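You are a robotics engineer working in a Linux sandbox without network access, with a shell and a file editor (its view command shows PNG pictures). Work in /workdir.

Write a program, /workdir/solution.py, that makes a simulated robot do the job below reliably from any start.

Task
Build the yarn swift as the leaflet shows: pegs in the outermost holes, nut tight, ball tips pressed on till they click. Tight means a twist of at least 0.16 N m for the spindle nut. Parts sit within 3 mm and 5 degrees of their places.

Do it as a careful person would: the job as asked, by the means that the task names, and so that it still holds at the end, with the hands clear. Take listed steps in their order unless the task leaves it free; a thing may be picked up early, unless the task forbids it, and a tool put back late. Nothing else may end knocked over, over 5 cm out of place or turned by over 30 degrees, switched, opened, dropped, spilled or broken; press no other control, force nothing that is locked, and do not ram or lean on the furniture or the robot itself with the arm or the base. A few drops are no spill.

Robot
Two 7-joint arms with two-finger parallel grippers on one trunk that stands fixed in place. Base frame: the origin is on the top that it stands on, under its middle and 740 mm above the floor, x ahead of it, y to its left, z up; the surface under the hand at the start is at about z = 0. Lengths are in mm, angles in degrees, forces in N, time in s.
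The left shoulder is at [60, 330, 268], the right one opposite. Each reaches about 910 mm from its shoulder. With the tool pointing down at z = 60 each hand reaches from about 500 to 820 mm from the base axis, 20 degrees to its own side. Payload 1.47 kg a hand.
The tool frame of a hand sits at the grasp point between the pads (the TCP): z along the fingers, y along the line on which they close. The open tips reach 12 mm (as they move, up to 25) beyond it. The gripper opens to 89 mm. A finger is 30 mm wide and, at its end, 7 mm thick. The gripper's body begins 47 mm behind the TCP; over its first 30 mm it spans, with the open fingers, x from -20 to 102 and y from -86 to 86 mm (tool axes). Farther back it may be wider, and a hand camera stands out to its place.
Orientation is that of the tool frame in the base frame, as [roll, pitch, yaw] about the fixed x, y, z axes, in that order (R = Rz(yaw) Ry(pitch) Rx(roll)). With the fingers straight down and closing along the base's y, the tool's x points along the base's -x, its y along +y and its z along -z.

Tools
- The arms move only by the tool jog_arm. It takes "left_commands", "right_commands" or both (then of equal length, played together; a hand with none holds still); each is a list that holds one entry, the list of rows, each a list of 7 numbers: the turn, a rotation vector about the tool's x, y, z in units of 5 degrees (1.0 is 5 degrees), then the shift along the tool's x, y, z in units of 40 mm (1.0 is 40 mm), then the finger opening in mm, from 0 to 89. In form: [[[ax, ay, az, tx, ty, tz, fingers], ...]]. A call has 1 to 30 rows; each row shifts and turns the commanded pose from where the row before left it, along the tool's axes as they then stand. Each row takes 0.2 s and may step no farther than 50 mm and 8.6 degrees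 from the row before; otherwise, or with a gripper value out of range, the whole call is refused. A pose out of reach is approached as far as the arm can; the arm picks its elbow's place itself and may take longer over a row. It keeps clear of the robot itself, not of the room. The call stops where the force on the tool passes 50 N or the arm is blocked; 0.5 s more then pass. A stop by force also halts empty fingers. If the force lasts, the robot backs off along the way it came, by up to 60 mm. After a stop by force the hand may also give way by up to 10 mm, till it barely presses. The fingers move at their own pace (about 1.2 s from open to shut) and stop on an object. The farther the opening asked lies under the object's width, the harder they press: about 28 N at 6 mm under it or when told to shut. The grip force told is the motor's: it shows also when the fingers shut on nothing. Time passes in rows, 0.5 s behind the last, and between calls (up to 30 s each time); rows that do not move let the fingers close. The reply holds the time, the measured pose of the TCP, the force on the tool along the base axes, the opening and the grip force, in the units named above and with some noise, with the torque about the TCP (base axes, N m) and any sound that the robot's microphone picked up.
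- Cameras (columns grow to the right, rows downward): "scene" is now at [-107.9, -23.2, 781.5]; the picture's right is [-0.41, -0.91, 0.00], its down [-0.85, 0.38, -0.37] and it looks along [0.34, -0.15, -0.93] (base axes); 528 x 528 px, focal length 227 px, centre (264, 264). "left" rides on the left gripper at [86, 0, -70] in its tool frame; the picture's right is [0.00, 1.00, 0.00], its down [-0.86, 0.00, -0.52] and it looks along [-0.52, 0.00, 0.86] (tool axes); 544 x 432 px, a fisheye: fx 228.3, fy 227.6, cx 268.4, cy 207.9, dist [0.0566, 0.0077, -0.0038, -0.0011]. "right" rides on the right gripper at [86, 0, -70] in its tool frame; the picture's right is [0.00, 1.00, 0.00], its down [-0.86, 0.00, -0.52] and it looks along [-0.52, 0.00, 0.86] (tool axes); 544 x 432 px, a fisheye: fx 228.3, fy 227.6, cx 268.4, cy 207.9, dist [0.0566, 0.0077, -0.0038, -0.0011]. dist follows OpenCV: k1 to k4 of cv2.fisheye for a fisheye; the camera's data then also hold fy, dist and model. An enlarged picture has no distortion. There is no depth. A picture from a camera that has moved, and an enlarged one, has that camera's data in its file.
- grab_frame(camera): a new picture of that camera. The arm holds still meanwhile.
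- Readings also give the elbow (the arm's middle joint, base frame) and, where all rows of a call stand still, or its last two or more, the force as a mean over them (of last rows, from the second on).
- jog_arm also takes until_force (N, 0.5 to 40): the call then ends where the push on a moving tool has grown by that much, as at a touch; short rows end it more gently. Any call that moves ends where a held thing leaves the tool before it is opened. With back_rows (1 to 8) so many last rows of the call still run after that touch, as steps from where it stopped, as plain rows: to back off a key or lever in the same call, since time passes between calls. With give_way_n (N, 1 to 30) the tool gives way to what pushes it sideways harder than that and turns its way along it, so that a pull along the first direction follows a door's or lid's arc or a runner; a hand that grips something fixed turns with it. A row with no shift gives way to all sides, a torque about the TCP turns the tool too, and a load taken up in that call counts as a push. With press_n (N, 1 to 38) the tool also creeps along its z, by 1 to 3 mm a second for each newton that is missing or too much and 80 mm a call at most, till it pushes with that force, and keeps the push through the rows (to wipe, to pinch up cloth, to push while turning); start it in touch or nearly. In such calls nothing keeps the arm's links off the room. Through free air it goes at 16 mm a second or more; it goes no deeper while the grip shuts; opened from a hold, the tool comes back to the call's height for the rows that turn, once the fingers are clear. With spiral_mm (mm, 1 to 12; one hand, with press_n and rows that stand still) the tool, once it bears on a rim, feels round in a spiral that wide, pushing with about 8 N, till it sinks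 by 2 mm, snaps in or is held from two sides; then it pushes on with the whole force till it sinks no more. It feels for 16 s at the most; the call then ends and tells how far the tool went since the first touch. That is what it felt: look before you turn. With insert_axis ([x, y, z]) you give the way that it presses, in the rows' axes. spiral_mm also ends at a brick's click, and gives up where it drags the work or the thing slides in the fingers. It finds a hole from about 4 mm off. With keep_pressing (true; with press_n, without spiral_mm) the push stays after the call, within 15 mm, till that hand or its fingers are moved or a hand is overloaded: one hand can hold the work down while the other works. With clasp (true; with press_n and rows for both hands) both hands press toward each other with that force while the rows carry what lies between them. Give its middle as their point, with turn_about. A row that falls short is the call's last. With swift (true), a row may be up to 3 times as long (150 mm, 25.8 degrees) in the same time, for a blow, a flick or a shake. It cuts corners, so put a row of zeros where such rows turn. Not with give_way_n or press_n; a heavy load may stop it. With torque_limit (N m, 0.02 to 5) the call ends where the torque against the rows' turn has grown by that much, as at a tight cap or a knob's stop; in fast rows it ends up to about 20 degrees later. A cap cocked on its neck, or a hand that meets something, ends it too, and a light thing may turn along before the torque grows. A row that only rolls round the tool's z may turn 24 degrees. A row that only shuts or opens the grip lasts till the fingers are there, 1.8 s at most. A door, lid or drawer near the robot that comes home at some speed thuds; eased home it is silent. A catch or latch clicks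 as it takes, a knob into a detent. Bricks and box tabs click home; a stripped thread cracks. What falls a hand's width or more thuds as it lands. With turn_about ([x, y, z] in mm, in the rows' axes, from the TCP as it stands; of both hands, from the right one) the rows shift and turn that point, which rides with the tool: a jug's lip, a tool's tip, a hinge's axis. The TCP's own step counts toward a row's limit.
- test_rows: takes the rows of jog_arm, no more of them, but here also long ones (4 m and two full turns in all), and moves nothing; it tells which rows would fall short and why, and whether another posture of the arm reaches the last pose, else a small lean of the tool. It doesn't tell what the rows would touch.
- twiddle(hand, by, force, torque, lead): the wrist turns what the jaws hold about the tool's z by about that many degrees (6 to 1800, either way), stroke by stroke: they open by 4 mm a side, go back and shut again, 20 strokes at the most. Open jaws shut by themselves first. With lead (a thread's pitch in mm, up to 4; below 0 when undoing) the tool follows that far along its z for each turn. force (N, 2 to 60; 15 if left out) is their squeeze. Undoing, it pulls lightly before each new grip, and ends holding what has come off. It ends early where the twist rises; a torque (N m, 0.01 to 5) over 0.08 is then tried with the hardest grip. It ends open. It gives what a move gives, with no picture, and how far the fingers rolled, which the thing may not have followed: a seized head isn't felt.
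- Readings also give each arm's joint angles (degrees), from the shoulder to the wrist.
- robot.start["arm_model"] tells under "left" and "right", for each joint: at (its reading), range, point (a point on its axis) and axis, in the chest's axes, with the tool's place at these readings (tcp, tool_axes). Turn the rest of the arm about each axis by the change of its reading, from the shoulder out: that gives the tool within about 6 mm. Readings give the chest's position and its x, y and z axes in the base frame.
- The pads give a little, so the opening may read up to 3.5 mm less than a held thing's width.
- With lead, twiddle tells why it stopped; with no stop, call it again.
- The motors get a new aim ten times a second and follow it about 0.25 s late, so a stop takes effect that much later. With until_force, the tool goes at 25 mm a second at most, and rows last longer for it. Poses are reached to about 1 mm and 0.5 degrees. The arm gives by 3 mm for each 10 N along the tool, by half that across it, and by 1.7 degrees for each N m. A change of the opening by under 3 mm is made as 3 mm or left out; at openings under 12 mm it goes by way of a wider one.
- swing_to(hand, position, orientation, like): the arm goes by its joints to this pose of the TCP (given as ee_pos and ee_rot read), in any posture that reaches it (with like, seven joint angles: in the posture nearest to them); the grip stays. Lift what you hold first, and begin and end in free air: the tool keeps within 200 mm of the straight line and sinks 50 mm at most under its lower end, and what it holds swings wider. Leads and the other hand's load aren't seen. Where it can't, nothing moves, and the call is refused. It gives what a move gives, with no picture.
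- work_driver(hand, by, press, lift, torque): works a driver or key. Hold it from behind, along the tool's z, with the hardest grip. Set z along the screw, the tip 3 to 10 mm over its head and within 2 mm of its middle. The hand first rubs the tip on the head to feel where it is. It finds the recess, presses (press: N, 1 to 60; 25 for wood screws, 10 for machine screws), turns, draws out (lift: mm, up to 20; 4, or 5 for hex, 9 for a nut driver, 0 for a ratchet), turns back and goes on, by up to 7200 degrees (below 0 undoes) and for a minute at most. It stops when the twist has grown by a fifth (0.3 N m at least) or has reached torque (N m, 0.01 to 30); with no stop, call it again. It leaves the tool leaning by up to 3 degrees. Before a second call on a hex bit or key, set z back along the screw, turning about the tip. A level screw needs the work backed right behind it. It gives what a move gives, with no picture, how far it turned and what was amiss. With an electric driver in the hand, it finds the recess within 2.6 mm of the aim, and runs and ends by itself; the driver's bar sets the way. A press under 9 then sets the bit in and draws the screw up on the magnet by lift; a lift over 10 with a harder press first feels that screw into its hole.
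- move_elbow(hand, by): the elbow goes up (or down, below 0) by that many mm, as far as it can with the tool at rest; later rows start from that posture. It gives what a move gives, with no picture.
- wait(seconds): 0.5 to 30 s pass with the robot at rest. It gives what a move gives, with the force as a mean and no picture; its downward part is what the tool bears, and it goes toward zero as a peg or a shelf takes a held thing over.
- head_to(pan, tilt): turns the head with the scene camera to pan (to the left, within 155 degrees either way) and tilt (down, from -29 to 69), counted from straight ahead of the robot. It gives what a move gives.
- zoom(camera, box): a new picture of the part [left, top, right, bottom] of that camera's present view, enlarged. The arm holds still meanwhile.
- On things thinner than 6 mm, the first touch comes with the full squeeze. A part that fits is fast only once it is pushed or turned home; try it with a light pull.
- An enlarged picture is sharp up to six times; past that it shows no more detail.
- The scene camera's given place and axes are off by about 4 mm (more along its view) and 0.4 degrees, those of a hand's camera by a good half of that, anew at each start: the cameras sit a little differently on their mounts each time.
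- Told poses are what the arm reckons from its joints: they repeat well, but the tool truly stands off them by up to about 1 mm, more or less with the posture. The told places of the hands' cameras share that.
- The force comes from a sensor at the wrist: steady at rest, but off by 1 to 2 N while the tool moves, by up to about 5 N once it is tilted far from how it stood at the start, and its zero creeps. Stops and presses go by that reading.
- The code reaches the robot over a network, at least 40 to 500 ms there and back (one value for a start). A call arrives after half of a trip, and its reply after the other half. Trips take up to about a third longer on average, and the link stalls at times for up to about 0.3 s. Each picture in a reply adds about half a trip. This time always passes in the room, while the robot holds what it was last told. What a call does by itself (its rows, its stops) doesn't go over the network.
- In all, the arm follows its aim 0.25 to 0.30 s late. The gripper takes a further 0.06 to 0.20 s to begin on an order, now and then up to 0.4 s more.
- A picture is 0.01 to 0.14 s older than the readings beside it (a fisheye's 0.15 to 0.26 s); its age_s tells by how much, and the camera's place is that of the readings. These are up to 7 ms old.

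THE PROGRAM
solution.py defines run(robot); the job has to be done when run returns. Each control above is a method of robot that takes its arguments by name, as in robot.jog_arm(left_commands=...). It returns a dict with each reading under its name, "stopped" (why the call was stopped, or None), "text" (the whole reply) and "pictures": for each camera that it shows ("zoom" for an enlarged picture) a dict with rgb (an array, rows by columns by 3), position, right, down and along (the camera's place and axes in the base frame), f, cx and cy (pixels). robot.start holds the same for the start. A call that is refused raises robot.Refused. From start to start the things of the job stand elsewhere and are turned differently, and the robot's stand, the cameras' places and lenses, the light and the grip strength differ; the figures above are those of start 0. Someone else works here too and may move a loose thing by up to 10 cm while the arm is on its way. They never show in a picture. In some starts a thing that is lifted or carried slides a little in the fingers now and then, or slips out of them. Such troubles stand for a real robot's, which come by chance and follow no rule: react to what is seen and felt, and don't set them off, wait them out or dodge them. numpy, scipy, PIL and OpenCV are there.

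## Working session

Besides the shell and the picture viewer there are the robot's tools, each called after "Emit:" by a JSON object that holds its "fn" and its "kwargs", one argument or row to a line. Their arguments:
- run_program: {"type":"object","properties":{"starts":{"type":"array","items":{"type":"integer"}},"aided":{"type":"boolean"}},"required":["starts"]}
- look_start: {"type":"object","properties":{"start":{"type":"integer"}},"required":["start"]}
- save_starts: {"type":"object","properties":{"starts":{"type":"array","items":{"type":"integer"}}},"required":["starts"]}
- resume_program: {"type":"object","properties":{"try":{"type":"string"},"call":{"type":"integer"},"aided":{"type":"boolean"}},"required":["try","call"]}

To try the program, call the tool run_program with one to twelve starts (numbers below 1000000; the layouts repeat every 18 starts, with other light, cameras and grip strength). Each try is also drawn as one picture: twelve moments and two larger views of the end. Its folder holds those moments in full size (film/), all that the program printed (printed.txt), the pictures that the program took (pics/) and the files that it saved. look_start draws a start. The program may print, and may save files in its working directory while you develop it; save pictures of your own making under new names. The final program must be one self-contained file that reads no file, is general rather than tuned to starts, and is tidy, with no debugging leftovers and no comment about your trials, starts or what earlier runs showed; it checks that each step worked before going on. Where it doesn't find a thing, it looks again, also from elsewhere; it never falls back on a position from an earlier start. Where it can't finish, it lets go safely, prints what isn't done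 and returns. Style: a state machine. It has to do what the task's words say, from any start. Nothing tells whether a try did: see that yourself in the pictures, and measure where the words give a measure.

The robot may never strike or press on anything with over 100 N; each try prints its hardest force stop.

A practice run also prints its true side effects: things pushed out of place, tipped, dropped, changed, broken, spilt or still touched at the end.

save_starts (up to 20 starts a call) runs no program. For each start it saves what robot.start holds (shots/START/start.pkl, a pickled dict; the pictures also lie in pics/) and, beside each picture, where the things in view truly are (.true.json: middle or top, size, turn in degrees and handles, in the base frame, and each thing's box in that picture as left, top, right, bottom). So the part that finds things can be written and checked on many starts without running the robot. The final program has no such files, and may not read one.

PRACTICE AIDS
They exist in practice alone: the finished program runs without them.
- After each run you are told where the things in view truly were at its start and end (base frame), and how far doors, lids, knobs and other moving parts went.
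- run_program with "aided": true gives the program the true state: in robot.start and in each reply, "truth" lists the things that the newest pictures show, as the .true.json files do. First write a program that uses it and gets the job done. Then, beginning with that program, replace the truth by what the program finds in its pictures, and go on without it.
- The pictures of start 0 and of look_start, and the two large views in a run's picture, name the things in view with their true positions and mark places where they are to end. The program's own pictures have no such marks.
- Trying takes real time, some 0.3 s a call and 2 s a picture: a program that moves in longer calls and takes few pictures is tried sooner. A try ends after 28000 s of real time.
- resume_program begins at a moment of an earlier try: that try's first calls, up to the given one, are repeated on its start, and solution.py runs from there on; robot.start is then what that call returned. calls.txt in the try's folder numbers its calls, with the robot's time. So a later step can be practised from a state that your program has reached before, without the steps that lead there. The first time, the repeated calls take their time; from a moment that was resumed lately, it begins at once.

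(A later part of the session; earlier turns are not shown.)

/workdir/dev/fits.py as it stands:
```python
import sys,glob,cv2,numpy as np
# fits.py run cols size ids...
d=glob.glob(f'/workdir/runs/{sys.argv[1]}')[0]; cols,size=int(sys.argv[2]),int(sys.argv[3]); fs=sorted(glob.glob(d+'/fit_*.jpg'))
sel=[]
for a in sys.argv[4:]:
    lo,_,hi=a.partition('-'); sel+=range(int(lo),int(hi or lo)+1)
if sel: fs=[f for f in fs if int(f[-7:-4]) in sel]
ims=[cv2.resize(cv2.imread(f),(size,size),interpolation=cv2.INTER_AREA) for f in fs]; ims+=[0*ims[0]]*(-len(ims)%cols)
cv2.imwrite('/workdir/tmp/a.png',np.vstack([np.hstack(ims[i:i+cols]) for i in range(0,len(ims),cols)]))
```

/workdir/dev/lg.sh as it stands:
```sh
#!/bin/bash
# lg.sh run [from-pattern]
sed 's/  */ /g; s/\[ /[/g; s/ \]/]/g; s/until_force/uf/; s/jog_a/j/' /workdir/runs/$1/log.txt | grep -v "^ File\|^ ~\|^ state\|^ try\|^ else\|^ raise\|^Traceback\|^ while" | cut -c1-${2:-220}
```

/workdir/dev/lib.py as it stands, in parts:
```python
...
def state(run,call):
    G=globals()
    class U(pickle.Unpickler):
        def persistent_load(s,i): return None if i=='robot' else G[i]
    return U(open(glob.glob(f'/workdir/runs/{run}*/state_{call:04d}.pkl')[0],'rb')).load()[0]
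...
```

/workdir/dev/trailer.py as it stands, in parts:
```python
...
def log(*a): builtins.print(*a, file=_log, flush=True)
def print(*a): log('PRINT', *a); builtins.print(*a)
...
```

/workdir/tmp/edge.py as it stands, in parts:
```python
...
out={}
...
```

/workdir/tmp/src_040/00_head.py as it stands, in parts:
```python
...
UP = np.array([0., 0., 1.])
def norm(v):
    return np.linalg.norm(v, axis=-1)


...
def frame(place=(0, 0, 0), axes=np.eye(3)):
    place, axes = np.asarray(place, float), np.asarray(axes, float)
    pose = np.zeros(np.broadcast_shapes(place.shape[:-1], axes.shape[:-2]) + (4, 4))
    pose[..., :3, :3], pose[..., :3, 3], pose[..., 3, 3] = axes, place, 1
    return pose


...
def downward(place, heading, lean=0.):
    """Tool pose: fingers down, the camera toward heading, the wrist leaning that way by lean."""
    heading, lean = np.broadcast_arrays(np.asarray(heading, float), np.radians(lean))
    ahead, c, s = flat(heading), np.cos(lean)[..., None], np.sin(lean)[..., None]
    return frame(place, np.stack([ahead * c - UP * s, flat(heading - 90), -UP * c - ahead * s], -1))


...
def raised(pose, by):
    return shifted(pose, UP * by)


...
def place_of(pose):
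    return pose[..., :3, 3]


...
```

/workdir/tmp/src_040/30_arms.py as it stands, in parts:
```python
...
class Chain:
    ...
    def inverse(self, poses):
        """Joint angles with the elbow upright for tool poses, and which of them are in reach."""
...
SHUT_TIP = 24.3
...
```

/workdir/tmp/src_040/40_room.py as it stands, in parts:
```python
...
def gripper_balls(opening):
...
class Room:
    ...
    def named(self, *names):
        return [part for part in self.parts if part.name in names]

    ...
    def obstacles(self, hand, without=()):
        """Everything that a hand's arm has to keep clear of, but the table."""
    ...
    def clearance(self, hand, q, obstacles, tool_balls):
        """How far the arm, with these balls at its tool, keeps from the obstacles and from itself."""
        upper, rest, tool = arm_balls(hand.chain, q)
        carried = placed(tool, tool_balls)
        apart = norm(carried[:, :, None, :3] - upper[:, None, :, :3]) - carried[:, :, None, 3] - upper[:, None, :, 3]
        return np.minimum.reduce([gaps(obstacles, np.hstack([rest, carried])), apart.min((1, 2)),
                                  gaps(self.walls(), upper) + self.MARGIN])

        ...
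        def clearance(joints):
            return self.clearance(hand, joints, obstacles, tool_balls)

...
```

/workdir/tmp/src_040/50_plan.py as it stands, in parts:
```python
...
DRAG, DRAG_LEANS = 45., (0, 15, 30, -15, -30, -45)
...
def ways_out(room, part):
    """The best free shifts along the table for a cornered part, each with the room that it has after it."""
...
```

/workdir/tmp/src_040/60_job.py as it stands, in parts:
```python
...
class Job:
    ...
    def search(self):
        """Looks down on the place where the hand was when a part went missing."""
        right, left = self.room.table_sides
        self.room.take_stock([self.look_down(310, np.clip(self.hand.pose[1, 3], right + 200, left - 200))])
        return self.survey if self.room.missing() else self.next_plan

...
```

View /workdir/tmp/a.png

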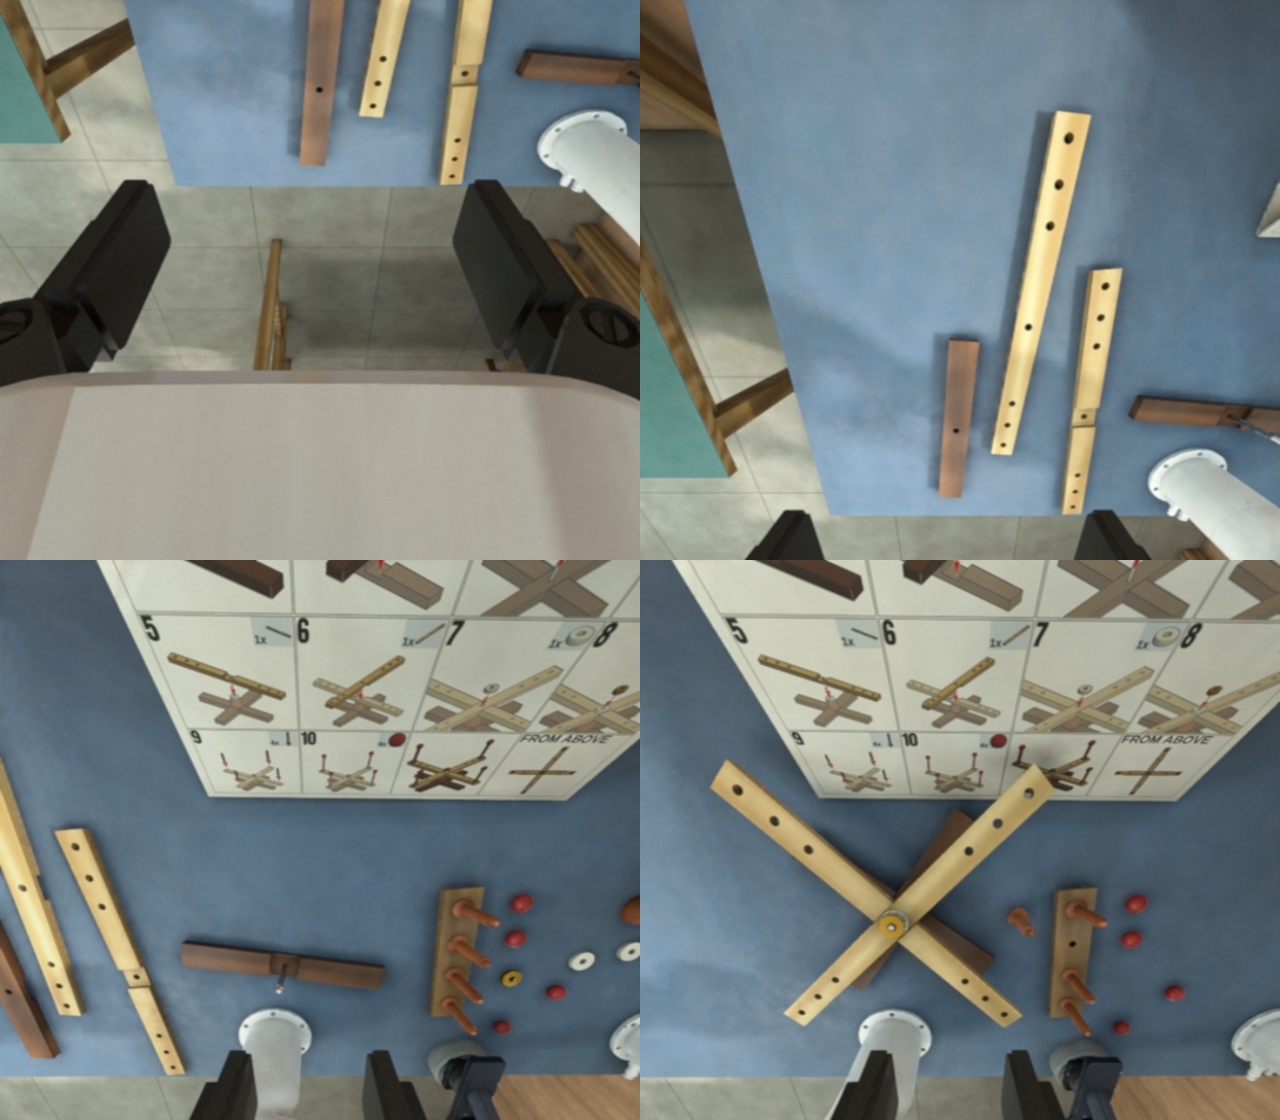

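```bash
cd /workdir && python3 - <<'E'
import cv2,numpy as np,glob,json
d='runs/040_start86/pics/'
ims=[cv2.imread(d+f+'_zoom.png') for f in ('335','534')]
ims=[cv2.resize(i,(640,560)) for i in ims]
cv2.imwrite('tmp/a.png',np.hstack(ims))
E
cat src/20_vision.py
```

```text
# ---------------------------------------------------------------- pictures

# Colours as log(R/G), log(G/B) and log(G) against the table's: (middle, spread).
COLOURS = {
    'table': ((0, 0, -.1), (.09, .09, .7)),
    'white': ((.17, .2, .7), (.08, .09, .3)),
    'paper': ((.2, .27, .45), (.08, .1, .35)),
    'pine': ((.32, .48, .5), (.09, .14, .3)),
    'walnut': ((.42, .32, -.3), (.12, .11, .45)),
    'oak': ((.4, .52, -.15), (.1, .13, .4)),
    'cherry': ((.68, .52, -.4), (.13, .18, .5)),
    'red': ((1.08, .24, -.7), (.22, .14, .6)),
    'brass': ((.45, 1.15, -.1), (.17, .35, .6)),
}
TO_TONES = np.array([[1, 0, 0], [-1, 1, 1], [0, -1, 0]], np.float32)


def sample(image, pixels):
    """The image at pixel places of any shape; NaN outside of it."""
    spots = pixels.reshape(-1, pixels.shape[-2], 2).astype(np.float32)
    found = cv2.remap(image, spots, None, cv2.INTER_LINEAR, borderValue=(np.nan,) * 4)
    return found.reshape(pixels.shape[:-1] + image.shape[2:])


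class Picture:
    """A pinhole picture, its camera's told pose and the correction of that pose."""

    def __init__(self, data, mount=np.eye(4), gripper=None):
        self.gripper = gripper
        axes = np.stack([data['right'], data['down'], data['along']], 1)
        self.told = frame(data['position'], Rot.from_matrix(axes).as_matrix())
        self.pose = self.told @ mount
        self.focal, self.centre = data['f'], np.array([data['cx'], data['cy']]) - .5
        self.rgb = np.asarray(data['rgb'], np.float32)

    def project(self, points):
        local = (points - place_of(self.pose)) @ self.pose[:3, :3]
        return self.focal * local[..., :2] / np.maximum(local[..., 2:], 1e-3) + self.centre

    def scale(self, point):
        """Pixels per mm at a point."""
        return self.focal / ((point - place_of(self.pose)) @ self.pose[:3, 2])

    def hides(self, points):
        """Which points lie behind the fingers or the body of the camera's own gripper."""
        if self.gripper is None:
            return np.zeros(len(points), bool)
        tool, opening, reach = self.gripper
        points, eye = carry(inv(tool), points), carry(inv(tool), place_of(self.pose))
        x, y, z = np.moveaxis(eye + (points - eye)[:, None] * np.linspace(.3, 1, 60)[:, None], -1, 0)
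        out = abs(y) - opening / 2
        finger = (abs(x) < 16) & (z < reach + 1) & (out > -.5) & (out < np.interp(z, (-30, -5, reach), (45, 14, 9)))
        return np.any(finger | (x < 21) & (z < -45), 1)

    def tones(self, blur):
        return np.log(cv2.GaussianBlur(self.rgb, (0, 0), blur) + 6) @ TO_TONES

    def table_tone(self):
        """The tone of the blue table top, which serves as the white balance."""
        tones = self.tones(2)[::4, ::4].reshape(-1, 3)
        warmth = tones[:, 0] + tones[:, 1]
        return np.median(tones[warmth < np.percentile(warmth, 8) + .13], 0)

    def slopes(self, blur):
        """Structure tensor (xx, xy, yy) of the colour, with light and shade counting less."""
        image = np.log(cv2.GaussianBlur(self.rgb, (0, 0), blur) + 20) @ TO_TONES
        image *= np.float32([1, 1, .4]) * blur
        dy, dx = np.gradient(image, axis=(0, 1))
        return np.stack([(dx * dx).sum(2), (dx * dy).sum(2), (dy * dy).sum(2)], 2)


def likeness(tones, *colours):
    """How much each tone looks like one of the colours, from 0 to 1."""
    miss = np.min([np.sum(((tones - COLOURS[c][0]) / COLOURS[c][1]) ** 2, -1) for c in colours], 0)
    return np.nan_to_num(1 / (1 + (miss / 5) ** 3)).astype(np.float32)


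# ---------------------------------------------------------------- finding things from afar

# Seen from above at a height: a rectangle, or a disc (no width), of some colours on the table.
# A sighting's score is told as a share of the least that counts as clear.
Patch = namedtuple('Patch', 'colours height length width least')
PATCHES = {
    'foot': Patch(('walnut',), 18, 300, 40, .66),
    'arm': Patch(('pine',), 15, 440, 34, .6),
    'rack': Patch(('oak', 'cherry'), 20, 232, 50, .5),
    'leaflet': Patch(('paper',), 0, 420, 10, .6),
    'spacer': Patch(('cherry',), 20, 40, 0, .6),
    'washer': Patch(('white',), 6, 32, 0, .75),
    'nut': Patch(('brass',), 8, 26, 0, .55),
    'ball': Patch(('red',), 12, 26, 0, .4),
    'peg': Patch(('cherry',), 9, 108, 14, .6),
    'tipped base': Patch(('walnut',), 30, 300, 24, .66),
}
CELL, DIM = 2.5, .7
Sighting = namedtuple('Sighting', 'score pose')


def patch_points(kind):
    """Sample points inside a thing's patch and around it."""
    length, width = PATCHES[kind].length, PATCHES[kind].width
    if not width:
        rim = flat(np.arange(0, 360, 22.5))[:, :2]
        return (np.vstack([rim * length * .27, rim * length * .38]),
                np.vstack([rim * (length * .62 + 4), rim * (length * .62 + 8)]))
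    along = np.linspace(4 - length / 2, length / 2 - 4, 16)
    ends = [(s * (length / 2 + gap), 0) for s in (1, -1) for gap in (6, 9, 12, 16)]
    if kind == 'leaflet':
        return np.array([(x, 5) for x in along]), np.array([(x, -9) for x in along] + ends)
    inside = [(x, s * (width / 2 - 5)) for x in along for s in (1, -1)]
    return np.array(inside), np.array([(x, s * (width / 2 + 9)) for x in along for s in (1, -1)] + ends)


def sight(picture, kind):
    """The likely places of a kind of thing in a picture from high up."""
    colours, height, length, width, least = PATCHES[kind]
    eye = place_of(picture.pose)
    corner = np.array([-300., eye[1] - 700])
    cells = np.stack(np.meshgrid(np.arange(450), np.arange(560), indexing='ij'), -1)
    ground = np.dstack([corner + CELL * cells, np.full(cells.shape[:2], height)])
    tones = sample(picture.tones(.8), picture.project(ground)) - picture.table_tone()
    own = likeness(tones, *colours)
    around = likeness(tones, 'table', *(('cherry',) if kind == 'rack' else ()))
    inside, outside = patch_points(kind)

    def rate(spots, yaws):
        turns = upright((0, 0, 0), yaws)[:, :2, :2] / CELL
        means = [np.nan_to_num(sample(image, (spots[:, None] + points @ turns.transpose(0, 2, 1))[..., ::-1])).mean(1)
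                 for image, points in ((own, inside), (around, outside))]
        return means[0] * means[1]

    step, span = 2 if width else 1, int(((width or length) * 1.2 + 24) / CELL)
    likely = (cv2.blur(own, (5, 5)) > .25) & (cv2.blur(around, (span, span)) > .1)
    seeds = np.argwhere(likely[::step, ::step])[:30000] * step
    if not len(seeds):
        return []
    yaws = [0] if not width else np.arange(-140, -39, 3) if kind == 'leaflet' else np.arange(0, 180, 3)
    scores = np.array([rate(seeds, np.full(len(seeds), yaw)) for yaw in yaws])
    best, found = scores.max(0), []
    fine = lattice(*[np.linspace(-3, 3, 13)] * 2, np.linspace(-3, 3, 13) if width else [0])
    while len(found) < 30 and best.max() > .15:
        i = best.argmax()
        trials = fine + [*seeds[i], yaws[scores[:, i].argmax()]]
        rates = rate(trials[:, :2], trials[:, 2])
        x, y, yaw = trials[rates >= rates.max() * .97].mean(0)
        pose = upright([*(corner + CELL * np.array([x, y])), 0], yaw)
        found.append(Sighting(float(rates.max()) / least, pose))
        local = abs((seeds - [x, y]) * CELL @ pose[:2, :2])
        best[(local[:, 0] < length * .7) & (local[:, 1] < (width or length) * .7)] = 0
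    return [s for s in found if s.score > DIM]


def table_sides(pictures):
    """The y of the table's right and left edge, as far as the pictures show it."""
    ys = np.arange(-1300., 1300, 10)
    ground = np.stack(np.meshgrid(np.arange(0., 700, 10), ys, [0.]), -1)[:, :, 0]
    blue = np.max([likeness(sample(p.tones(.8), p.project(ground)) - p.table_tone(), 'table') for p in pictures], 0)
    rows = ys[np.sum(blue > .6, 1) >= 8]
    if not len(rows):
        raise Trouble('the table is not in view')
    return rows.min(), rows.max()


# ---------------------------------------------------------------- measuring from near by

def outline(solids, pose, eye):
    """Points on the edges that an eye sees of a body, and their directions, in its own frame."""
    eye = carry(inv(pose), eye)
    points, tangents = (np.vstack(v) for v in zip(*(e for s in solids for e in s.edges(eye))))
    rays = points[:, None] + unit(eye - points)[:, None] * np.geomspace(1.2, 110, 22)[:, None]
    seen = ~np.any([s.holds(rays).any(1) for s in solids], 0)
    return points[seen], tangents[seen]


def edge_strength(slopes, pixels, normals):
    xx, xy, yy = np.moveaxis(sample(slopes, pixels), -1, 0)
    u, v = normals[..., 0], normals[..., 1]
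    across = np.maximum(xx * u * u + 2 * xy * u * v + yy * v * v, 0)
    return np.sqrt(across) - np.sqrt(np.maximum(xx + yy - across, 0))


class Trace:
    """A body's outline in one picture, and the picture's edges next to it."""
    MARGIN = 6

    def __init__(self, picture, solids, pose):
        self.picture = picture
        points, tangents = outline(solids, pose, place_of(picture.pose))
        pixels = picture.project(carry(pose, points))
        inside = np.all((pixels > self.MARGIN) & (pixels < len(picture.rgb) - self.MARGIN), 1)
        inside &= ~picture.hides(carry(pose, points))
        self.points, self.pixels = points[inside], pixels[inside]
        ahead = picture.project(carry(pose, self.points + .1 * tangents[inside])) - self.pixels
        self.normals = unit(ahead[:, ::-1] * [1, -1])
        self.scale = picture.scale(carry(pose, self.points))

    def snap(self, slopes, span):
        """Takes for each point the strongest edge within span mm across the outline."""
        offsets = np.linspace(-span, span, 33)
        steps = self.normals[:, None] * (self.scale[:, None] * offsets)[..., None]
        strength = np.nan_to_num(edge_strength(slopes, self.pixels[:, None] + steps, self.normals[:, None]))
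        peaks = np.zeros_like(strength)
        middle = strength[:, 1:-1]
        peaks[:, 1:-1] = middle * ((middle >= strength[:, 2:]) & (middle >= strength[:, :-2]))
        rows, best = np.arange(len(peaks)), (peaks * (1 - .6 * (offsets / span) ** 2)).argmax(1)
        self.edges = self.pixels + steps[rows, best]
        self.weights = np.clip(peaks[rows, best] / .02 - .2, 0, 1)

    def misses(self, pose):
        pixels = self.picture.project(carry(pose, self.points))
        return np.sum((pixels - self.edges) * self.normals, 1) / self.scale


Fit = namedtuple('Fit', 'pose support traces')
SEEN, FAINT = .45, .3


def fit(pictures, solids, guess, spread, search, about=np.eye(4)):
    """Lays a body's outline on the edges in the pictures.

    spread tells how far the pose may be off, as shift and turn of a frame about that rides on the body.
    The shifts up to search (by axis) are tried out first. support is the share of the outline found.
    """
    spread, six = np.array(spread, float), np.zeros(6)
    free = spread > 0
    traces = [Trace(p, solids, guess) for p in pictures]
    if min(len(t.points) for t in traces) < 12:
        return Fit(guess, 0., traces)
    step = max(.5, max(search) / 20)
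    grid = lattice(*[np.arange(-(s // step), s // step + 1) * step for s in search])
    score = 0
    for t in traces:
        few = slice(None, None, 1 + len(t.points) // 250)
        pixels = t.picture.project(carry(guess, t.points[few] + grid[:, None] @ about[:3, :3].T))
        blur = max(1.2, .8 * step * np.median(t.scale))
        strength = np.nan_to_num(edge_strength(t.picture.slopes(blur), pixels, t.normals[few]))
        score = score + (strength / (abs(strength) + .04)).mean(1)
    six[:3] = grid[np.argmax(score)]
    slopes = [p.slopes(1.5) for p in pictures]

    def pose_at(values):
        six[free] = values
        return guess @ about @ nudge(six) @ inv(about)

    def residuals(values):
        pose = pose_at(values)
        return np.concatenate([t.weights * t.misses(pose) for t in traces] + [.25 * values / spread[free]])

    pose = guess @ about @ nudge(six) @ inv(about)
    for span in (2.5, 1.6, 1., .7):
        traces = [Trace(p, solids, pose) for p in pictures]
        if min(len(t.points) for t in traces) < 12:
            return Fit(guess, 0., traces)
        for t, s in zip(traces, slopes):
            t.snap(s, span)
        pose = pose_at(least_squares(residuals, six[free], loss='cauchy', f_scale=span / 4, max_nfev=12).x)
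    support = min(np.mean(t.weights * (abs(t.misses(pose)) < .5)) for t in traces)
    return Fit(pose, float(support), traces)


def shows(picture, solids, pose):
    """The share of a body's outline that the picture shows at a pose."""
    trace = Trace(picture, solids, pose)
    if len(trace.points) < 12:
        return 0.
    trace.snap(picture.slopes(1.5), 1.5)
    return float(np.mean(trace.weights * (abs(trace.misses(pose)) < 1.2)))


def best_turn(picture, solids, pose, span):
    """The pose, turned about its z by up to span, at which a body's outline lies best on the picture's edges."""
    slopes, poses = picture.slopes(3), pose @ upright((0, 0, 0), np.arange(-span, span + .1, .75))

    def score(trial):
        trace = Trace(picture, solids, trial)
        if len(trace.points) < 12:
            return -1
        strength = np.nan_to_num(edge_strength(slopes, trace.pixels[None], trace.normals))
        return np.mean(strength / (abs(strength) + .04))

    return max(poses, key=score)


def fit_rest(picture, part):
    """The fit of that way to rest on the table which explains most of a part's edges."""
    ground, fits = part.ground, []
    for tilt in RESTS[part.name]:
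        rest, turned = resting(part.name, tilt), bool(tilt % 180)
        spread = (8, 8, 0, 0, 0, 8 * bool(turned or part.kind.length))
        for yaw in range(0, 360, 360 if not turned else 90 if part.name in ('base', 'peg') else 15):
            guess = ground @ upright((0, 0, 0), yaw) @ rest
            fits.append(fit([picture], part.kind.solids, guess, spread, (15, 15, 0), inv(rest)))
    return max(fits, key=lambda f: len(f.traces[0].points) * (f.support - .5) + 4 * f.pose[2, 2] - 99 * (not f.support))


def fit_mount(pictures, solids, guess):
    """Corrects a camera's place on its hand from pictures of one body: the correction and the body's pose."""
    spread = np.array([2.5] * 3 + [.25] * 3 + [30, 30, .3, 5])
    values = np.zeros(10)

    def pose_at(v):
        for picture in pictures:
            picture.pose = picture.told @ nudge(v[:6])
        return guess @ upright(v[6:9], v[9])

    def residuals(v):
        pose = pose_at(v)
        return np.concatenate([t.weights * t.misses(pose) for t in traces] + [.5 * v / spread])

    for search in (10, 2):
        pose = pose_at(values)
        fits = [fit([p], solids, pose, (5, 5, 1.5, 0, 0, 2), (search, search, 0)) for p in pictures]
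        traces = [f.traces[0] for f in fits if f.support > .35]
        if len(traces) < 3:
            raise Trouble('the spindle is not seen well enough to check the camera')
        values = least_squares(residuals, values, loss='soft_l1', f_scale=.25, max_nfev=30).x
    return nudge(values[:6]), pose_at(values)
```

View /workdir/tmp/a.png

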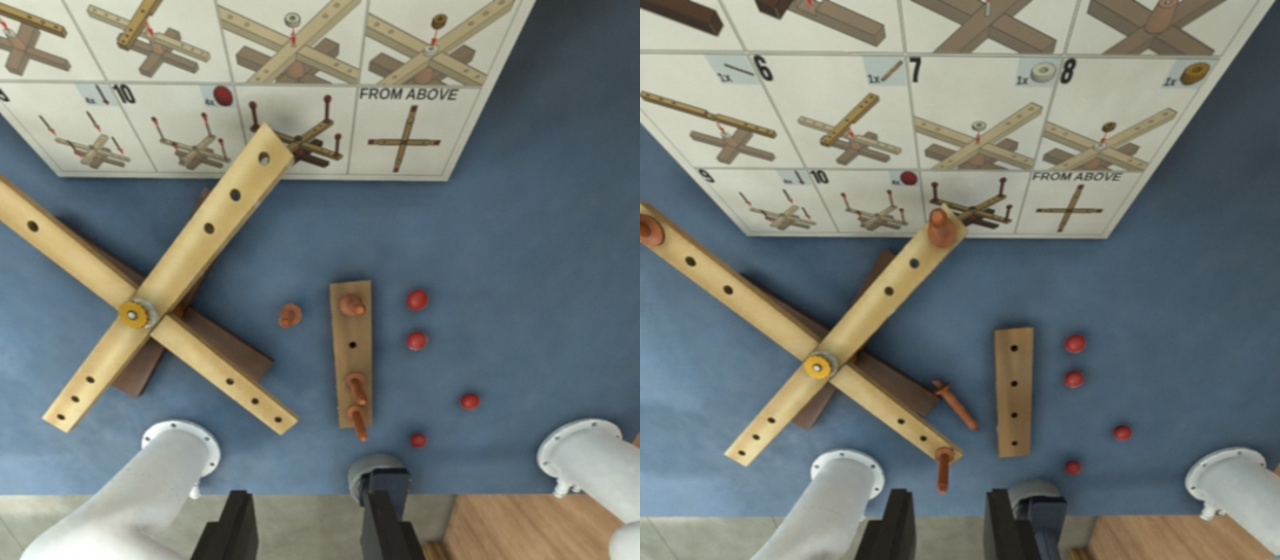

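```bash
cd /workdir && dev/lg.sh 040_start80 200 | grep -v "fit_rest\|^PRINT" | grep -A70 -m1 "built 7" | cut -c1-190
```

```text
STATE choose call 236 built 7 washer
 237 351s swing l [184.9 546.6 560.1] [179.8 0. 59.9] F [0. 0.3 -0.2] T [-3 -1 1] w 43.7 0.0
STATE approach call 237 built 7 nut
 238 354s swing l [514.5 186.3 369.1] [161.8 14.4 28.] F [0. 0. 0.2] T [-1 1 -1] w 43.7 0.1
 239 357s swing l [144.9 -214. 102.6] [-180. 32.9 30.1] F [-0.1 0.2 0.5] T [-1 -5 2] w 43.7 0.1
 240 358s j l 2 [144.8 -214. 102.5] [-180. 32.9 30.1] F [-0.2 0.2 0.3] T [-2 -5 2] w 43.7 0.0
 fit 65 fitted sup 0.85 n 130 at [141.4 -217.8 0.] d [1.4 -0.7 0.] [0. 0. 0.]
STATE pick call 241 built 7 nut
 242 360s j l 1 [145.6 -215.9 77.3] [-180. 32.9 30.1] F [0.1 0.2 -0.1] T [-3 1 1] w 43.7 0.0
 243 362s j l 6 {'uf': 8} [145.5 -215.5 41.9] [-180. 32.9 30.1] F [-0.1 0.4 0.2] T [-5 -3 3] w 43.7 0.1
 244 362s j l 1 [145.5 -215.6 44.1] [180. 32.8 30.1] F [-0.4 0.4 -0.2] T [-6 -4 4] w 43.7 0.1
 245 363s j l 2 [145.1 -215.2 35.8] [-179.9 32.9 30.1] F [0.3 -0.1 0.5] T [3 0 -2] w 43.7 0.1
 246 364s j l 2 [145.2 -215. 31.4] [-179.9 32.9 30.1] F [-0.2 0.3 0.3] T [-3 -5 3] w 43.7 0.1
 247 366s j l 2 [145.2 -215.2 31.5] [-180. 32.9 30.] F [-0.2 0.3 0.4] T [-2 -6 3] w 0.0 21.4
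TROUBLE the fingers did not close on the nut
STATE recover call 247 built 7 nut
 248 368s j l 2 [145.2 -215.2 31.4] [-180. 32.9 30.] F [-0.1 0.5 0.4] T [-5 -5 4] w 44.8 0.0
 249 371s j l 12 [145.5 -216. 102.] [-180. 32.8 30.] F [-0.1 0.4 0.2] T [-4 -4 3] w 44.8 0.1
STATE search call 249 built 7 
 250 374s swing l [518.5 190.2 367.2] [162.4 14.1 28.6] F [0.2 0.2 0.] T [-5 2 -1] w 44.8 0.0
 251 377s swing l [185.6 546.7 560.1] [-179.9 0. 59.7] F [0.2 0.4 -0.2] T [-5 2 1] w 44.8 0.1
 252 378s swing r [309.8 -215.6 429.9] [180. -0.1 -0.1] F [-0.1 -0.1 0.7] T [0 -2 0] w 88.8 0.1
STATE measure_swift call 253 built 7 
 254 381s j l 2 [185.5 546.7 560.1] [-179.9 0. 59.8] F [0. 0.4 0.] T [-6 -1 1] w 69.6 0.0
 255 382s swing r [310.1 -330.1 560.] [-179.8 -0.2 -0.2] F [0. -0.1 0.6] T [0 0 2] w 88.8 0.0
 256 385s swing l [288.7 322.3 199.9] [-179.9 0.1 -46.1] F [0. 0.2 -0.1] T [-4 -1 1] w 69.6 0.1
 fit 66 locate sup 0.86 n 42 at [288.9 322.4 0.] d [0.2 0.7 0.] [0. 0. 0.]
 fit 67 measure_swift sup 0.45 n 289 at [287.8 323.7 70.] d [-1.7 0.1 0.] [0. 0. -0.2]
STATE choose call 258 built 7 
 259 388s swing l [184.6 546.2 560.6] [179.8 -0.1 60.1] F [-0.1 0. -0.1] T [0 -3 0] w 69.6 0.2
TROUBLE the nut cannot be brought to its place from where it seems to lie
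STATE recover call 259 built 7 nut
 260 393s j l 1 [185. 546.1 560.3] [179.9 0. 60.] F [0.2 0. 0.] T [0 1 0] w 69.6 0.1
STATE search call 260 built 7 
 261 394s swing l [310.3 545.9 429.6] [180. 0.2 -0.1] F [0. 0.2 -0.2] T [-3 -1 1] w 69.6 0.0
STATE survey call 262 built 7 
 263 396s swing l [184.5 546.3 559.9] [180. -0.2 60.] F [0.2 -0.2 -0.2] T [3 2 0] w 69.6 0.0
 264 398s swing r [249.7 -219.9 430.2] [179.9 -0.1 -0.1] F [-0.2 -0.1 0.4] T [2 -3 1] w 88.8 0.1
 266 399s swing r [309.5 -330.2 560.3] [-179.8 -0.2 -0.2] F [-0.3 0. 0.5] T [0 -4 1] w 88.8 0.0
 267 401s swing l [334.5 354.9 499.4] [180. -0.2 29.9] F [0.1 0.1 0.] T [-1 0 0] w 69.6 0.0
 268 403s swing l [249.8 109.3 429.6] [-179.8 0.2 0.1] F [0.2 0.4 -0.1] T [-6 3 1] w 69.6 0.0
 270 405s swing l [314.9 291.9 431.3] [-179.8 0.2 0.2] F [-0.1 0.1 -0.1] T [-2 -3 0] w 69.6 0.0
 271 407s swing l [249.8 450.5 429.6] [179.8 0. 0.1] F [0.2 0. -0.1] T [0 2 0] w 69.6 0.1
 273 410s swing l [249.9 779.8 429.8] [179.9 0.1 0.1] F [0.1 0.4 0.] T [-6 1 1] w 69.6 0.1
STATE measure_swift call 274 built 7 
 275 412s j l 2 [249.9 779.8 429.8] [179.9 0.1 0.1] F [0.1 0.3 -0.1] T [-5 0 0] w 69.6 0.0
 276 414s swing l [288.8 321.7 200.] [-180. 0.2 -45.8] F [-0.2 0.3 -0.1] T [-4 -5 1] w 69.6 0.1
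 fit 68 locate sup 0.91 n 42 at [289. 322.3 0.] d [-0. 0.1 0.] [0. 0. 0.]
 fit 69 measure_swift sup 0.50 n 289 at [287.9 322.9 70.] d [-1.2 -0.4 0.] [0. 0. -0.1]
STATE choose call 278 built 7 
 279 418s swing l [185.1 546.6 559.9] [179.8 -0.1 59.9] F [0.4 0. -0.5] T [-1 5 0] w 69.6 0.1
TROUBLE the nut cannot be brought to its place from where it seems to lie
STATE recover call 279 built 7 nut
 280 423s j l 1 [185.1 546.6 560.1] [179.9 0.1 59.7] F [0.4 0.1 -0.4] T [-2 5 0] w 69.6 0.0
STATE search call 280 built 7 
 281 425s swing l [310.8 545.9 429.7] [-180. 0.2 -0.3] F [0.3 0.2 0.] T [-5 4 1] w 69.6 0.0
STATE survey call 282 built 7 
 283 427s swing l [185. 546.4 560.2] [180. -0.2 60.2] F [0. 0.2 -0.2] T [-3 -1 1] w 69.6 0.1
 284 428s swing r [380.1 -89.7 429.8] [179.8 0. -0.1] F [-0.2 0.2 0.3] T [-2 -5 -1] w 88.8 0.0
 286 431s swing r [310.6 -329.5 559.9] [-180. 0. 0.] F [-0.1 0.3 0.5] T [-5 -2 0] w 88.8 0.0
 287 433s swing l [348.5 428.7 499.8] [-179.9 -0.1 30.] F [0.1 0.2 0.2] T [-3 0 1] w 69.6 0.1
 288 435s swing l [379.6 200.1 430.4] [-179.8 0. -0.1] F [0.2 0.3 0.1] T [-6 2 0] w 69.6 0.1
 290 438s swing l [380.5 488.8 429.3] [-179.8 0.1 0.1] F [0.1 -0.1 -0.1] T [0 1 0] w 69.6 0.0
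 292 440s swing l [379.8 780.3 429.2] [179.7 -0.1 0.1] F [0.1 0.9 -0.6] T [-9 3 -1] w 69.6 0.1
STATE measure_swift call 293 built 7 
 294 442s j l 2 [380.1 780.4 429.9] [180. 0.1 0.] F [0.3 0.3 0.] T [-5 3 1] w 69.6 0.0
 295 445s swing l [288.8 321.7 199.9] [-179.8 0.1 -45.4] F [0. 0.3 -0.1] T [-4 -2 0] w 69.6 0.1
 fit 70 locate sup 0.82 n 42 at [289.1 322.4 0.] d [-0.1 0. 0.] [0. 0. 0.]
 fit 71 measure_swift sup 0.48 n 289 at [287.8 322.8 70.] d [-1.2 -0.6 0.] [0. 0. -0.3]
STATE choose call 297 built 7 
 298 448s swing l [184.8 547.3 560.1] [179.9 -0.1 60.2] F [0.1 0.4 -0.3] T [-5 2 0] w 69.6 0.1
```

```bash
cd /workdir && cat > tmp/picks.py <<'E'
import glob,re,sys
import numpy as np
from scipy.spatial.transform import Rotation as Rot
rows=[]
for d in sorted(glob.glob('runs/0[3-9]*_start*')):
    try: t=open(d+'/log.txt').read()
    except: continue
    for m in re.finditer(r'STATE pick call (\d+) built (\d+) (.*?)\n(.*?)(?=STATE)',t,re.S):
        body=m.group(4); ls=[l for l in body.split('\n') if 'jog_a' in l]
        if not ls: continue
        def vec(l,i): return np.array(re.findall(r'\[([^\]]*)\]',l)[i].split(),float)
        R=Rot.from_euler('xyz',vec(ls[0],1),degrees=True).as_matrix()
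        lean=np.degrees(np.arctan2(-R[2,0],-R[2,2])); z=min(vec(l,0)[2] for l in ls); F=max(abs(vec(l,2)).max() for l in ls)
        tr=re.search('TROUBLE (.{0,50})',body)
        if abs(lean)>17 and m.group(3) not in('peg',) and not (m.group(3)=='base' and z>60) or tr: print(d[5:],m.group(1),m.group(3),'lean %.0f z %.0f F %.0f'%(lean,z,F),vec(ls[-1],0)[:2],tr.group(1) if tr else '')
E
python3 tmp/picks.py | sort -k3,3 -s | awk '{print}' | cut -c1-140; grep -n "nut" runs/040_start80/log.txt | head -5
```

```text
036_start38 689 ball lean -45 z 30 F 1 [ 355.3 -396.6] 
036_start38 730 ball lean 20 z 30 F 1 [ 350.6 -388.7] 
036_start38 752 ball lean -62 z 27 F 2 [374.5   1. ] 
036_start43 613 ball lean 0 z 26 F 1 [ 159.3 -654.8] the fingers did not close on the ball
036_start43 696 ball lean -62 z 27 F 4 [ 294.2 -423.6] 
036_start49 791 ball lean 20 z 30 F 3 [404.3 124.1] 
036_start49 813 ball lean -62 z 27 F 1 [468.4 -90.2] 
037_start58 690 ball lean -62 z 26 F 2 [ 268.8 -681.8] 
036_start39 11 base lean 15 z 86 F 2 [252.4 302.3] the left hand was stopped: stopped in row 4 (left 
040_start76 39 base lean 33 z 31 F 21 [ 198.4 -303.1] the right hand was stopped: stopped in row 4 (righ
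040_start76 58 base lean 33 z 31 F 16 [ 209.3 -303.8] 
040_start76 77 base lean -62 z 27 F 2 [ 328.  -600.1] 
040_start82 42 base lean 33 z 31 F 19 [168.7 207.7] 
040_start82 61 base lean -62 z 26 F 2 [241.  153.2] 
033_start30 43 foot lean -0 z 26 F 1 [301.7 242.6] the right hand was stopped: stopped in row 6 (righ
036_start42 42 foot lean -0 z 26 F 1 [352.3 145.1] the right hand was stopped: stopped in row 6 (righ
036_start42 91 foot lean -0 z 44 F 2 [351.8 145.5] the right hand was stopped: stopped in row 6 (righ
037_start54 44 foot lean 0 z 44 F 1 [316.5 243.2] the right hand was stopped: stopped in row 6 (righ
037_start63 38 foot lean 0 z 26 F 2 [135.1 715.9] the left hand was stopped: stopped in row 4 (left 
039_start54 47 foot lean 0 z 26 F 1 [316.5 243.1] the right hand was stopped: stopped in row 4 (righ
033_start19 262 nut lean 20 z 32 F 1 [  18.  -150.1] 
033_start21 210 nut lean 33 z 32 F 1 [  33.2 -169.6] the left hand was stopped: stopped in row 4 (left 
033_start29 227 nut lean 27 z 32 F 1 [  20.2 -163.9] 
033_start31 250 nut lean 27 z 32 F 2 [ -11.3 -223.5] 
033_start35 321 nut lean 27 z 32 F 1 [  -2.3 -171.7] 
035_start21 233 nut lean -62 z 26 F 2 [  69.4 -197.1] 
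035_start21 291 nut lean 33 z 31 F 1 [  44.9 -205.7] 
035_start21 313 nut lean -62 z 27 F 2 [347.8  19. ] 
036_start39 223 nut lean 27 z 31 F 1 [  34.8 -169.2] 
036_start44 197 nut lean 33 z 32 F 2 [ 146.8 -214.1] 
036_start49 261 nut lean 27 z 32 F 1 [ -10.  -227.9] 
036_start53 245 nut lean 27 z 32 F 1 [  -3. -171.] 
036_start53 274 nut lean 20 z 30 F 1 [132.  -79.7] 
036_start53 294 nut lean -62 z 26 F 1 [ 341.5 -159.3] 
036_start53 334 nut lean -62 z 26 F 1 [ 300.6 -190.7] 
036_start53 371 nut lean -62 z 26 F 2 [ 402.9 -167.7] 
037_start55 223 nut lean 20 z 32 F 2 [  17.4 -150.6] 
037_start57 205 nut lean 27 z 31 F 0 [  32.8 -170.4] 
037_start62 202 nut lean 33 z 32 F 1 [ 147.8 -216.2] 
037_start63 292 nut lean 0 z 27 F 1 [194.9 -42.2] the left hand was stopped: stopped in row 6 (left 
039_start67 262 nut lean 27 z 32 F 2 [  -8. -228.] 
039_start70 243 nut lean 0 z 28 F 1 [  16.  -561.8] the right hand was stopped: stopped in row 4 (righ
039_start70 279 nut lean -62 z 26 F 2 [ -25.1 -605.9] 
039_start70 304 nut lean -62 z 27 F 1 [ -26.  -609.9] 
039_start71 279 nut lean -35 z 32 F 1 [  -0.7 -170.3] 
039_start73 248 nut lean 27 z 32 F 1 [  15.7 -151. ] 
039_start75 233 nut lean 33 z 32 F 1 [  33.6 -170.7] 
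040_start80 241 nut lean 33 z 31 F 0 [ 145.2 -215.2] the fingers did not close on the nut
040_start83 277 nut lean 27 z 32 F 1 [  17. -165.] 
040_start85 246 nut lean 27 z 32 F 0 [  -8.  -228.1] 
033_start34 294 peg lean 0 z 92 F 0 [ 314.1 -497.5] the peg is not in the fingers as it was taken
037_start55 284 peg lean -0 z 92 F 0 [291.6   3.2] the peg is not in the fingers as it was taken
040_start86 523 peg lean -45 z 57 F 3 [256.  157.4] the left hand was stopped: stopped in row 5 (left 
040_start86 543 peg lean -45 z 57 F 2 [255.7 157. ] the left hand was stopped: stopped in row 5 (left 
040_start86 590 peg lean 33 z 70 F 1 [247.4 143.9] the left hand was stopped: stopped in row 3 (left 
033_start31 65 spacer lean -0 z 50 F 0 [ 299.4 -255. ] the fingers did not close on the spacer
033_start35 112 spacer lean -0 z 51 F 1 [ 356.2 -215.4] the fingers did not close on the spacer
036_start43 68 spacer lean -0 z 50 F 1 [ 342.4 -623.2] the right hand was stopped: stopped in row 6 (righ
037_start56 70 spacer lean -0 z 51 F 1 [ 332.9 -760.9] the right hand was stopped: stopped in row 7 (righ
039_start54 101 spacer lean 0 z 52 F 1 [ 347.3 -568.1] the fingers did not close on the spacer
039_start75 69 spacer lean 0 z 51 F 0 [ 290.6 -207.7] the fingers did not close on the spacer
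033_start19 166 upper arm lean 0 z 27 F 1 [263.2 642.5] the left hand was stopped: stopped in row 7 (left 
033_start28 177 washer lean 27 z 30 F 1 [  48.3 -218.9] 
033_start29 180 washer lean 33 z 29 F 0 [  77. -183.] the fingers did not close on the washer
033_start31 205 washer lean 27 z 30 F 1 [ 197.6 -266.8] 
033_start34 100 washer lean 0 z 26 F 1 [ 258.9 -682.8] the fingers did not close on the washer
033_start35 271 washer lean 33 z 30 F 1 [ 154.5 -240.3] 
036_start49 212 washer lean 27 z 30 F 3 [ 198.2 -267.2] 
036_start53 194 washer lean 33 z 30 F 1 [ 152.8 -240.7] 
037_start55 175 washer lean 7 z 27 F 1 [ 126.6 -156.5] the fingers did not close on the washer
037_start64 182 washer lean 27 z 30 F 0 [  47.9 -208.9] the fingers did not close on the washer
037_start64 197 washer lean 27 z 30 F 1 [  44.5 -216.2] the fingers did not close on the washer
037_start64 212 washer lean 33 z 30 F 7 [  41.3 -226.3] the right hand was stopped: stopped in row 3 (righ
037_start64 229 washer lean 33 z 30 F 5 [  43.4 -234.2] the right hand was stopped: stopped in row 3 (righ
039_start64 246 washer lean 33 z 30 F 1 [  50.7 -218.7] 
039_start66 121 washer lean 0 z 25 F 1 [ 235.4 -647.7] the right hand was stopped: stopped in row 6 (righ
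039_start67 208 washer lean 27 z 30 F 1 [ 195.7 -265.9] 
039_start71 215 washer lean 33 z 30 F 1 [ 151.3 -241. ] 
040_start76 174 washer lean 7 z 27 F 0 [ 204.6 -783.6] the fingers did not close on the washer
040_start77 183 washer lean 27 z 30 F 1 [ 126.5 -181.5] 
040_start78 190 washer lean 0 z 26 F 0 [ 249.5 -791.2] the fingers did not close on the washer
040_start82 241 washer lean 33 z 30 F 1 [  50.3 -218.9] 
040_start83 227 washer lean 27 z 30 F 1 [  73.9 -185.4] 
040_start85 191 washer lean 27 z 30 F 0 [ 195.7 -265.4] 
330:STATE approach call 237 built 7 nut
335:STATE pick call 241 built 7 nut
342:TROUBLE the fingers did not close on the nut
343:PRINT the fingers did not close on the nut
344:STATE recover call 247 built 7 nut
```

```bash
cd /workdir && cat > tmp/x.py <<'E'
exec(open('dev/lib.py').read())
for f in sorted(glob.glob('runs/040_start80/state_*'))[1:60:6]:
    job=state('040_start80',int(f[-8:-4])); n,=job.room.named('nut'); print(f[-8:],None if n.pose is None else place_of(n.pose),[place_of(m) for m in n.misses])
E
python3 tmp/x.py; python3 dev/fits.py 040_start80 2 600 65
```

```text
0011.pkl [ 140.   -217.13    0.  ] []
0040.pkl [ 140.   -217.13    0.  ] []
0073.pkl [ 140.   -217.13    0.  ] []
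0104.pkl [ 140.   -217.13    0.  ] []
0132.pkl [ 140.   -217.13    0.  ] []
0165.pkl [ 140.   -217.13    0.  ] []
0191.pkl [ 140.   -217.13    0.  ] []
0221.pkl [ 140.   -217.13    0.  ] []
0241.pkl [ 141.4  -217.83    0.  ] []
0260.pkl None [array([ 141.4 , -217.83,    0.  ]), array([  88.75, -244.21,    0.  ])]
```

```bash
cd /workdir && cat > tmp/x.py <<'E'
exec(open('dev/lib.py').read())
job=state('040_start80',259); room=job.room; n,=room.named('nut'); print(place_of(n.pose),[h.joints for h in room.hands])
room.leeway=12
for p in room.parts:
    if norm(place_of(p.pose-n.pose))<200: print(p.name,place_of(p.pose))
print('ways',ways_out(room,n))
for h in room.hands:
    obs=room.obstacles(h,without=[n]); out=[]
    for hd,ln in product(range(0,360,15),DRAG_LEANS):
        pk=downward(place_of(n.pose)+UP*14,hd,ln)@frame(np.sign(ln)*np.array((-15,0,0))-UP*SHUT_TIP)
        r=[]
        for pose,op in((pk,0),(raised(pk,70),44)):
            q,ok=h.chain.inverse(pose)
            if not ok[0]: break
            g=[room.clearance(h,q,[o],gripper_balls(op))[0] for o in obs]; r.append((round(min(g)),int(np.argmin(g))))
        else: out.append((min(r)[0],hd,ln,r))
    print(h.name,sorted(out)[::-1][:8])
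for i,o in enumerate(obs[:30]): print(i,place_of(o.pose),o.radius,o.pad)
E
python3 tmp/x.py; grep -h "REFUSED\|fell short\|robot itself\|own " runs/0[2-4]*/log.txt | sed 's/^ *[0-9]* //' | sed 's/.*\] w [0-9.]* [0-9.]*//' | cut -c1-200 | sed 's/[0-9.-]\+/N/g' | sort | uniq -c | sort -rn | head
```

```text
[  88.75 -244.21    0.  ] [array([-57.4, -24.3,  -1.5,  81.6,  -0.6, 122.7,   1.1]), array([  0. , -24.3,  -0.1,  81.7,   0.1, 122.5,   0.1])]
nut [  88.75 -244.21    0.  ]
ball [ 48. -73.   0.]
ways [(array([11.65, 43.47,  0.  ]), np.float64(16.920820383950684)), (array([22.5 , 38.97,  0.  ]), np.float64(16.37596821592504)), (array([ 0., 45.,  0.]), np.float64(15.411126365610727))]
left [(-22, 45, 30, [(-1, 5), (-22, 6)]), (-25, 30, 30, [(1, 5), (-25, 6)]), (-29, 15, 30, [(-5, 5), (-29, 6)]), (-31, 135, 30, [(-10, 5), (-31, 6)]), (-33, 0, 30, [(-15, 5), (-33, 6)]), (-35, 150, 30, [(-19, 5), (-35, 6)]), (-36, 330, -30, [(-19, 5), (-36, 6)]), (-39, 345, -45, [(-28, 3), (-39, 6)])]
right [(-17, 180, -45, [(-5, 5), (-17, 5)]), (-23, 330, -45, [(-10, 5), (-23, 5)])]
0 [    0. -1005.     0.] 0.0 0.0
1 [1335.    0.    0.] 0.0 0.0
2 [ 0.  0. 49.] 52 0.0
3 [-72.   0. 450.] 34.0 0.0
4 [ 60. 330. 145.] 64 4.0
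5 [  60. -330.  145.] 64 4.0
6 [ 60.  330.  267.9] 0.0 120.0
7 [ 43.75 304.61 334.66] 0.0 114.0
8 [ 27.5  279.23 401.42] 0.0 114.0
9 [ 11.25 253.84 468.17] 0.0 114.0
10 [ 19.68 269.45 556.61] 0.0 132.0
11 [ 24.31 279.22 655.57] 0.0 108.0
12 [ 54.52 329.8  693.38] 0.0 108.0
13 [ 84.73 380.38 731.19] 0.0 108.0
14 [114.94 430.95 769.  ] 0.0 108.0
15 [145.14 481.53 806.8 ] 0.0 112.0
16 [184.32 546.58 709.84] 0.0 96.0
17 [184.24 546.64 759.84] 0.0 100.0
18 [184.17 546.69 806.84] 0.0 108.0
19 [129.74 577.77 593.92] 0.0 68.0
20 [160.15 560.36 623.99] 0.0 72.0
21 [170.49 554.44 672.01] 0.0 86.0
22 [160.56 520.94 652.03] 0.0 72.0
23 [184.44 546.44 626.04] 0.0 71.0
24 [209.28 589.83 640.03] 0.0 70.0
25 [227.19 621.06 632.02] 0.0 72.0
26 [184.3  546.54 720.04] 0.0 96.0
27 [288.92 322.37  79.  ] 0.0 0.0
28 [288.92 322.37  79.  ] 0.0 0.0
29 [288.92 322.37  11.  ] 0.0 0.0
     66 STATE set_down call N built N base
     55 STATE screw_down call N built N nut
     28 STATE set_down call N built N nut
     25 swing_to REFUSED it found no way there; nothing moved
     13 STATE set_down call N built N washer
     13 STATE set_down call N built N ball
      6 TROUBLE the right hand was stopped: fell short
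      6 PRINT the right hand was stopped: fell short
      5 STATE set_down call N built N lower arm
      4 TROUBLE the washer did not go down to its place
```

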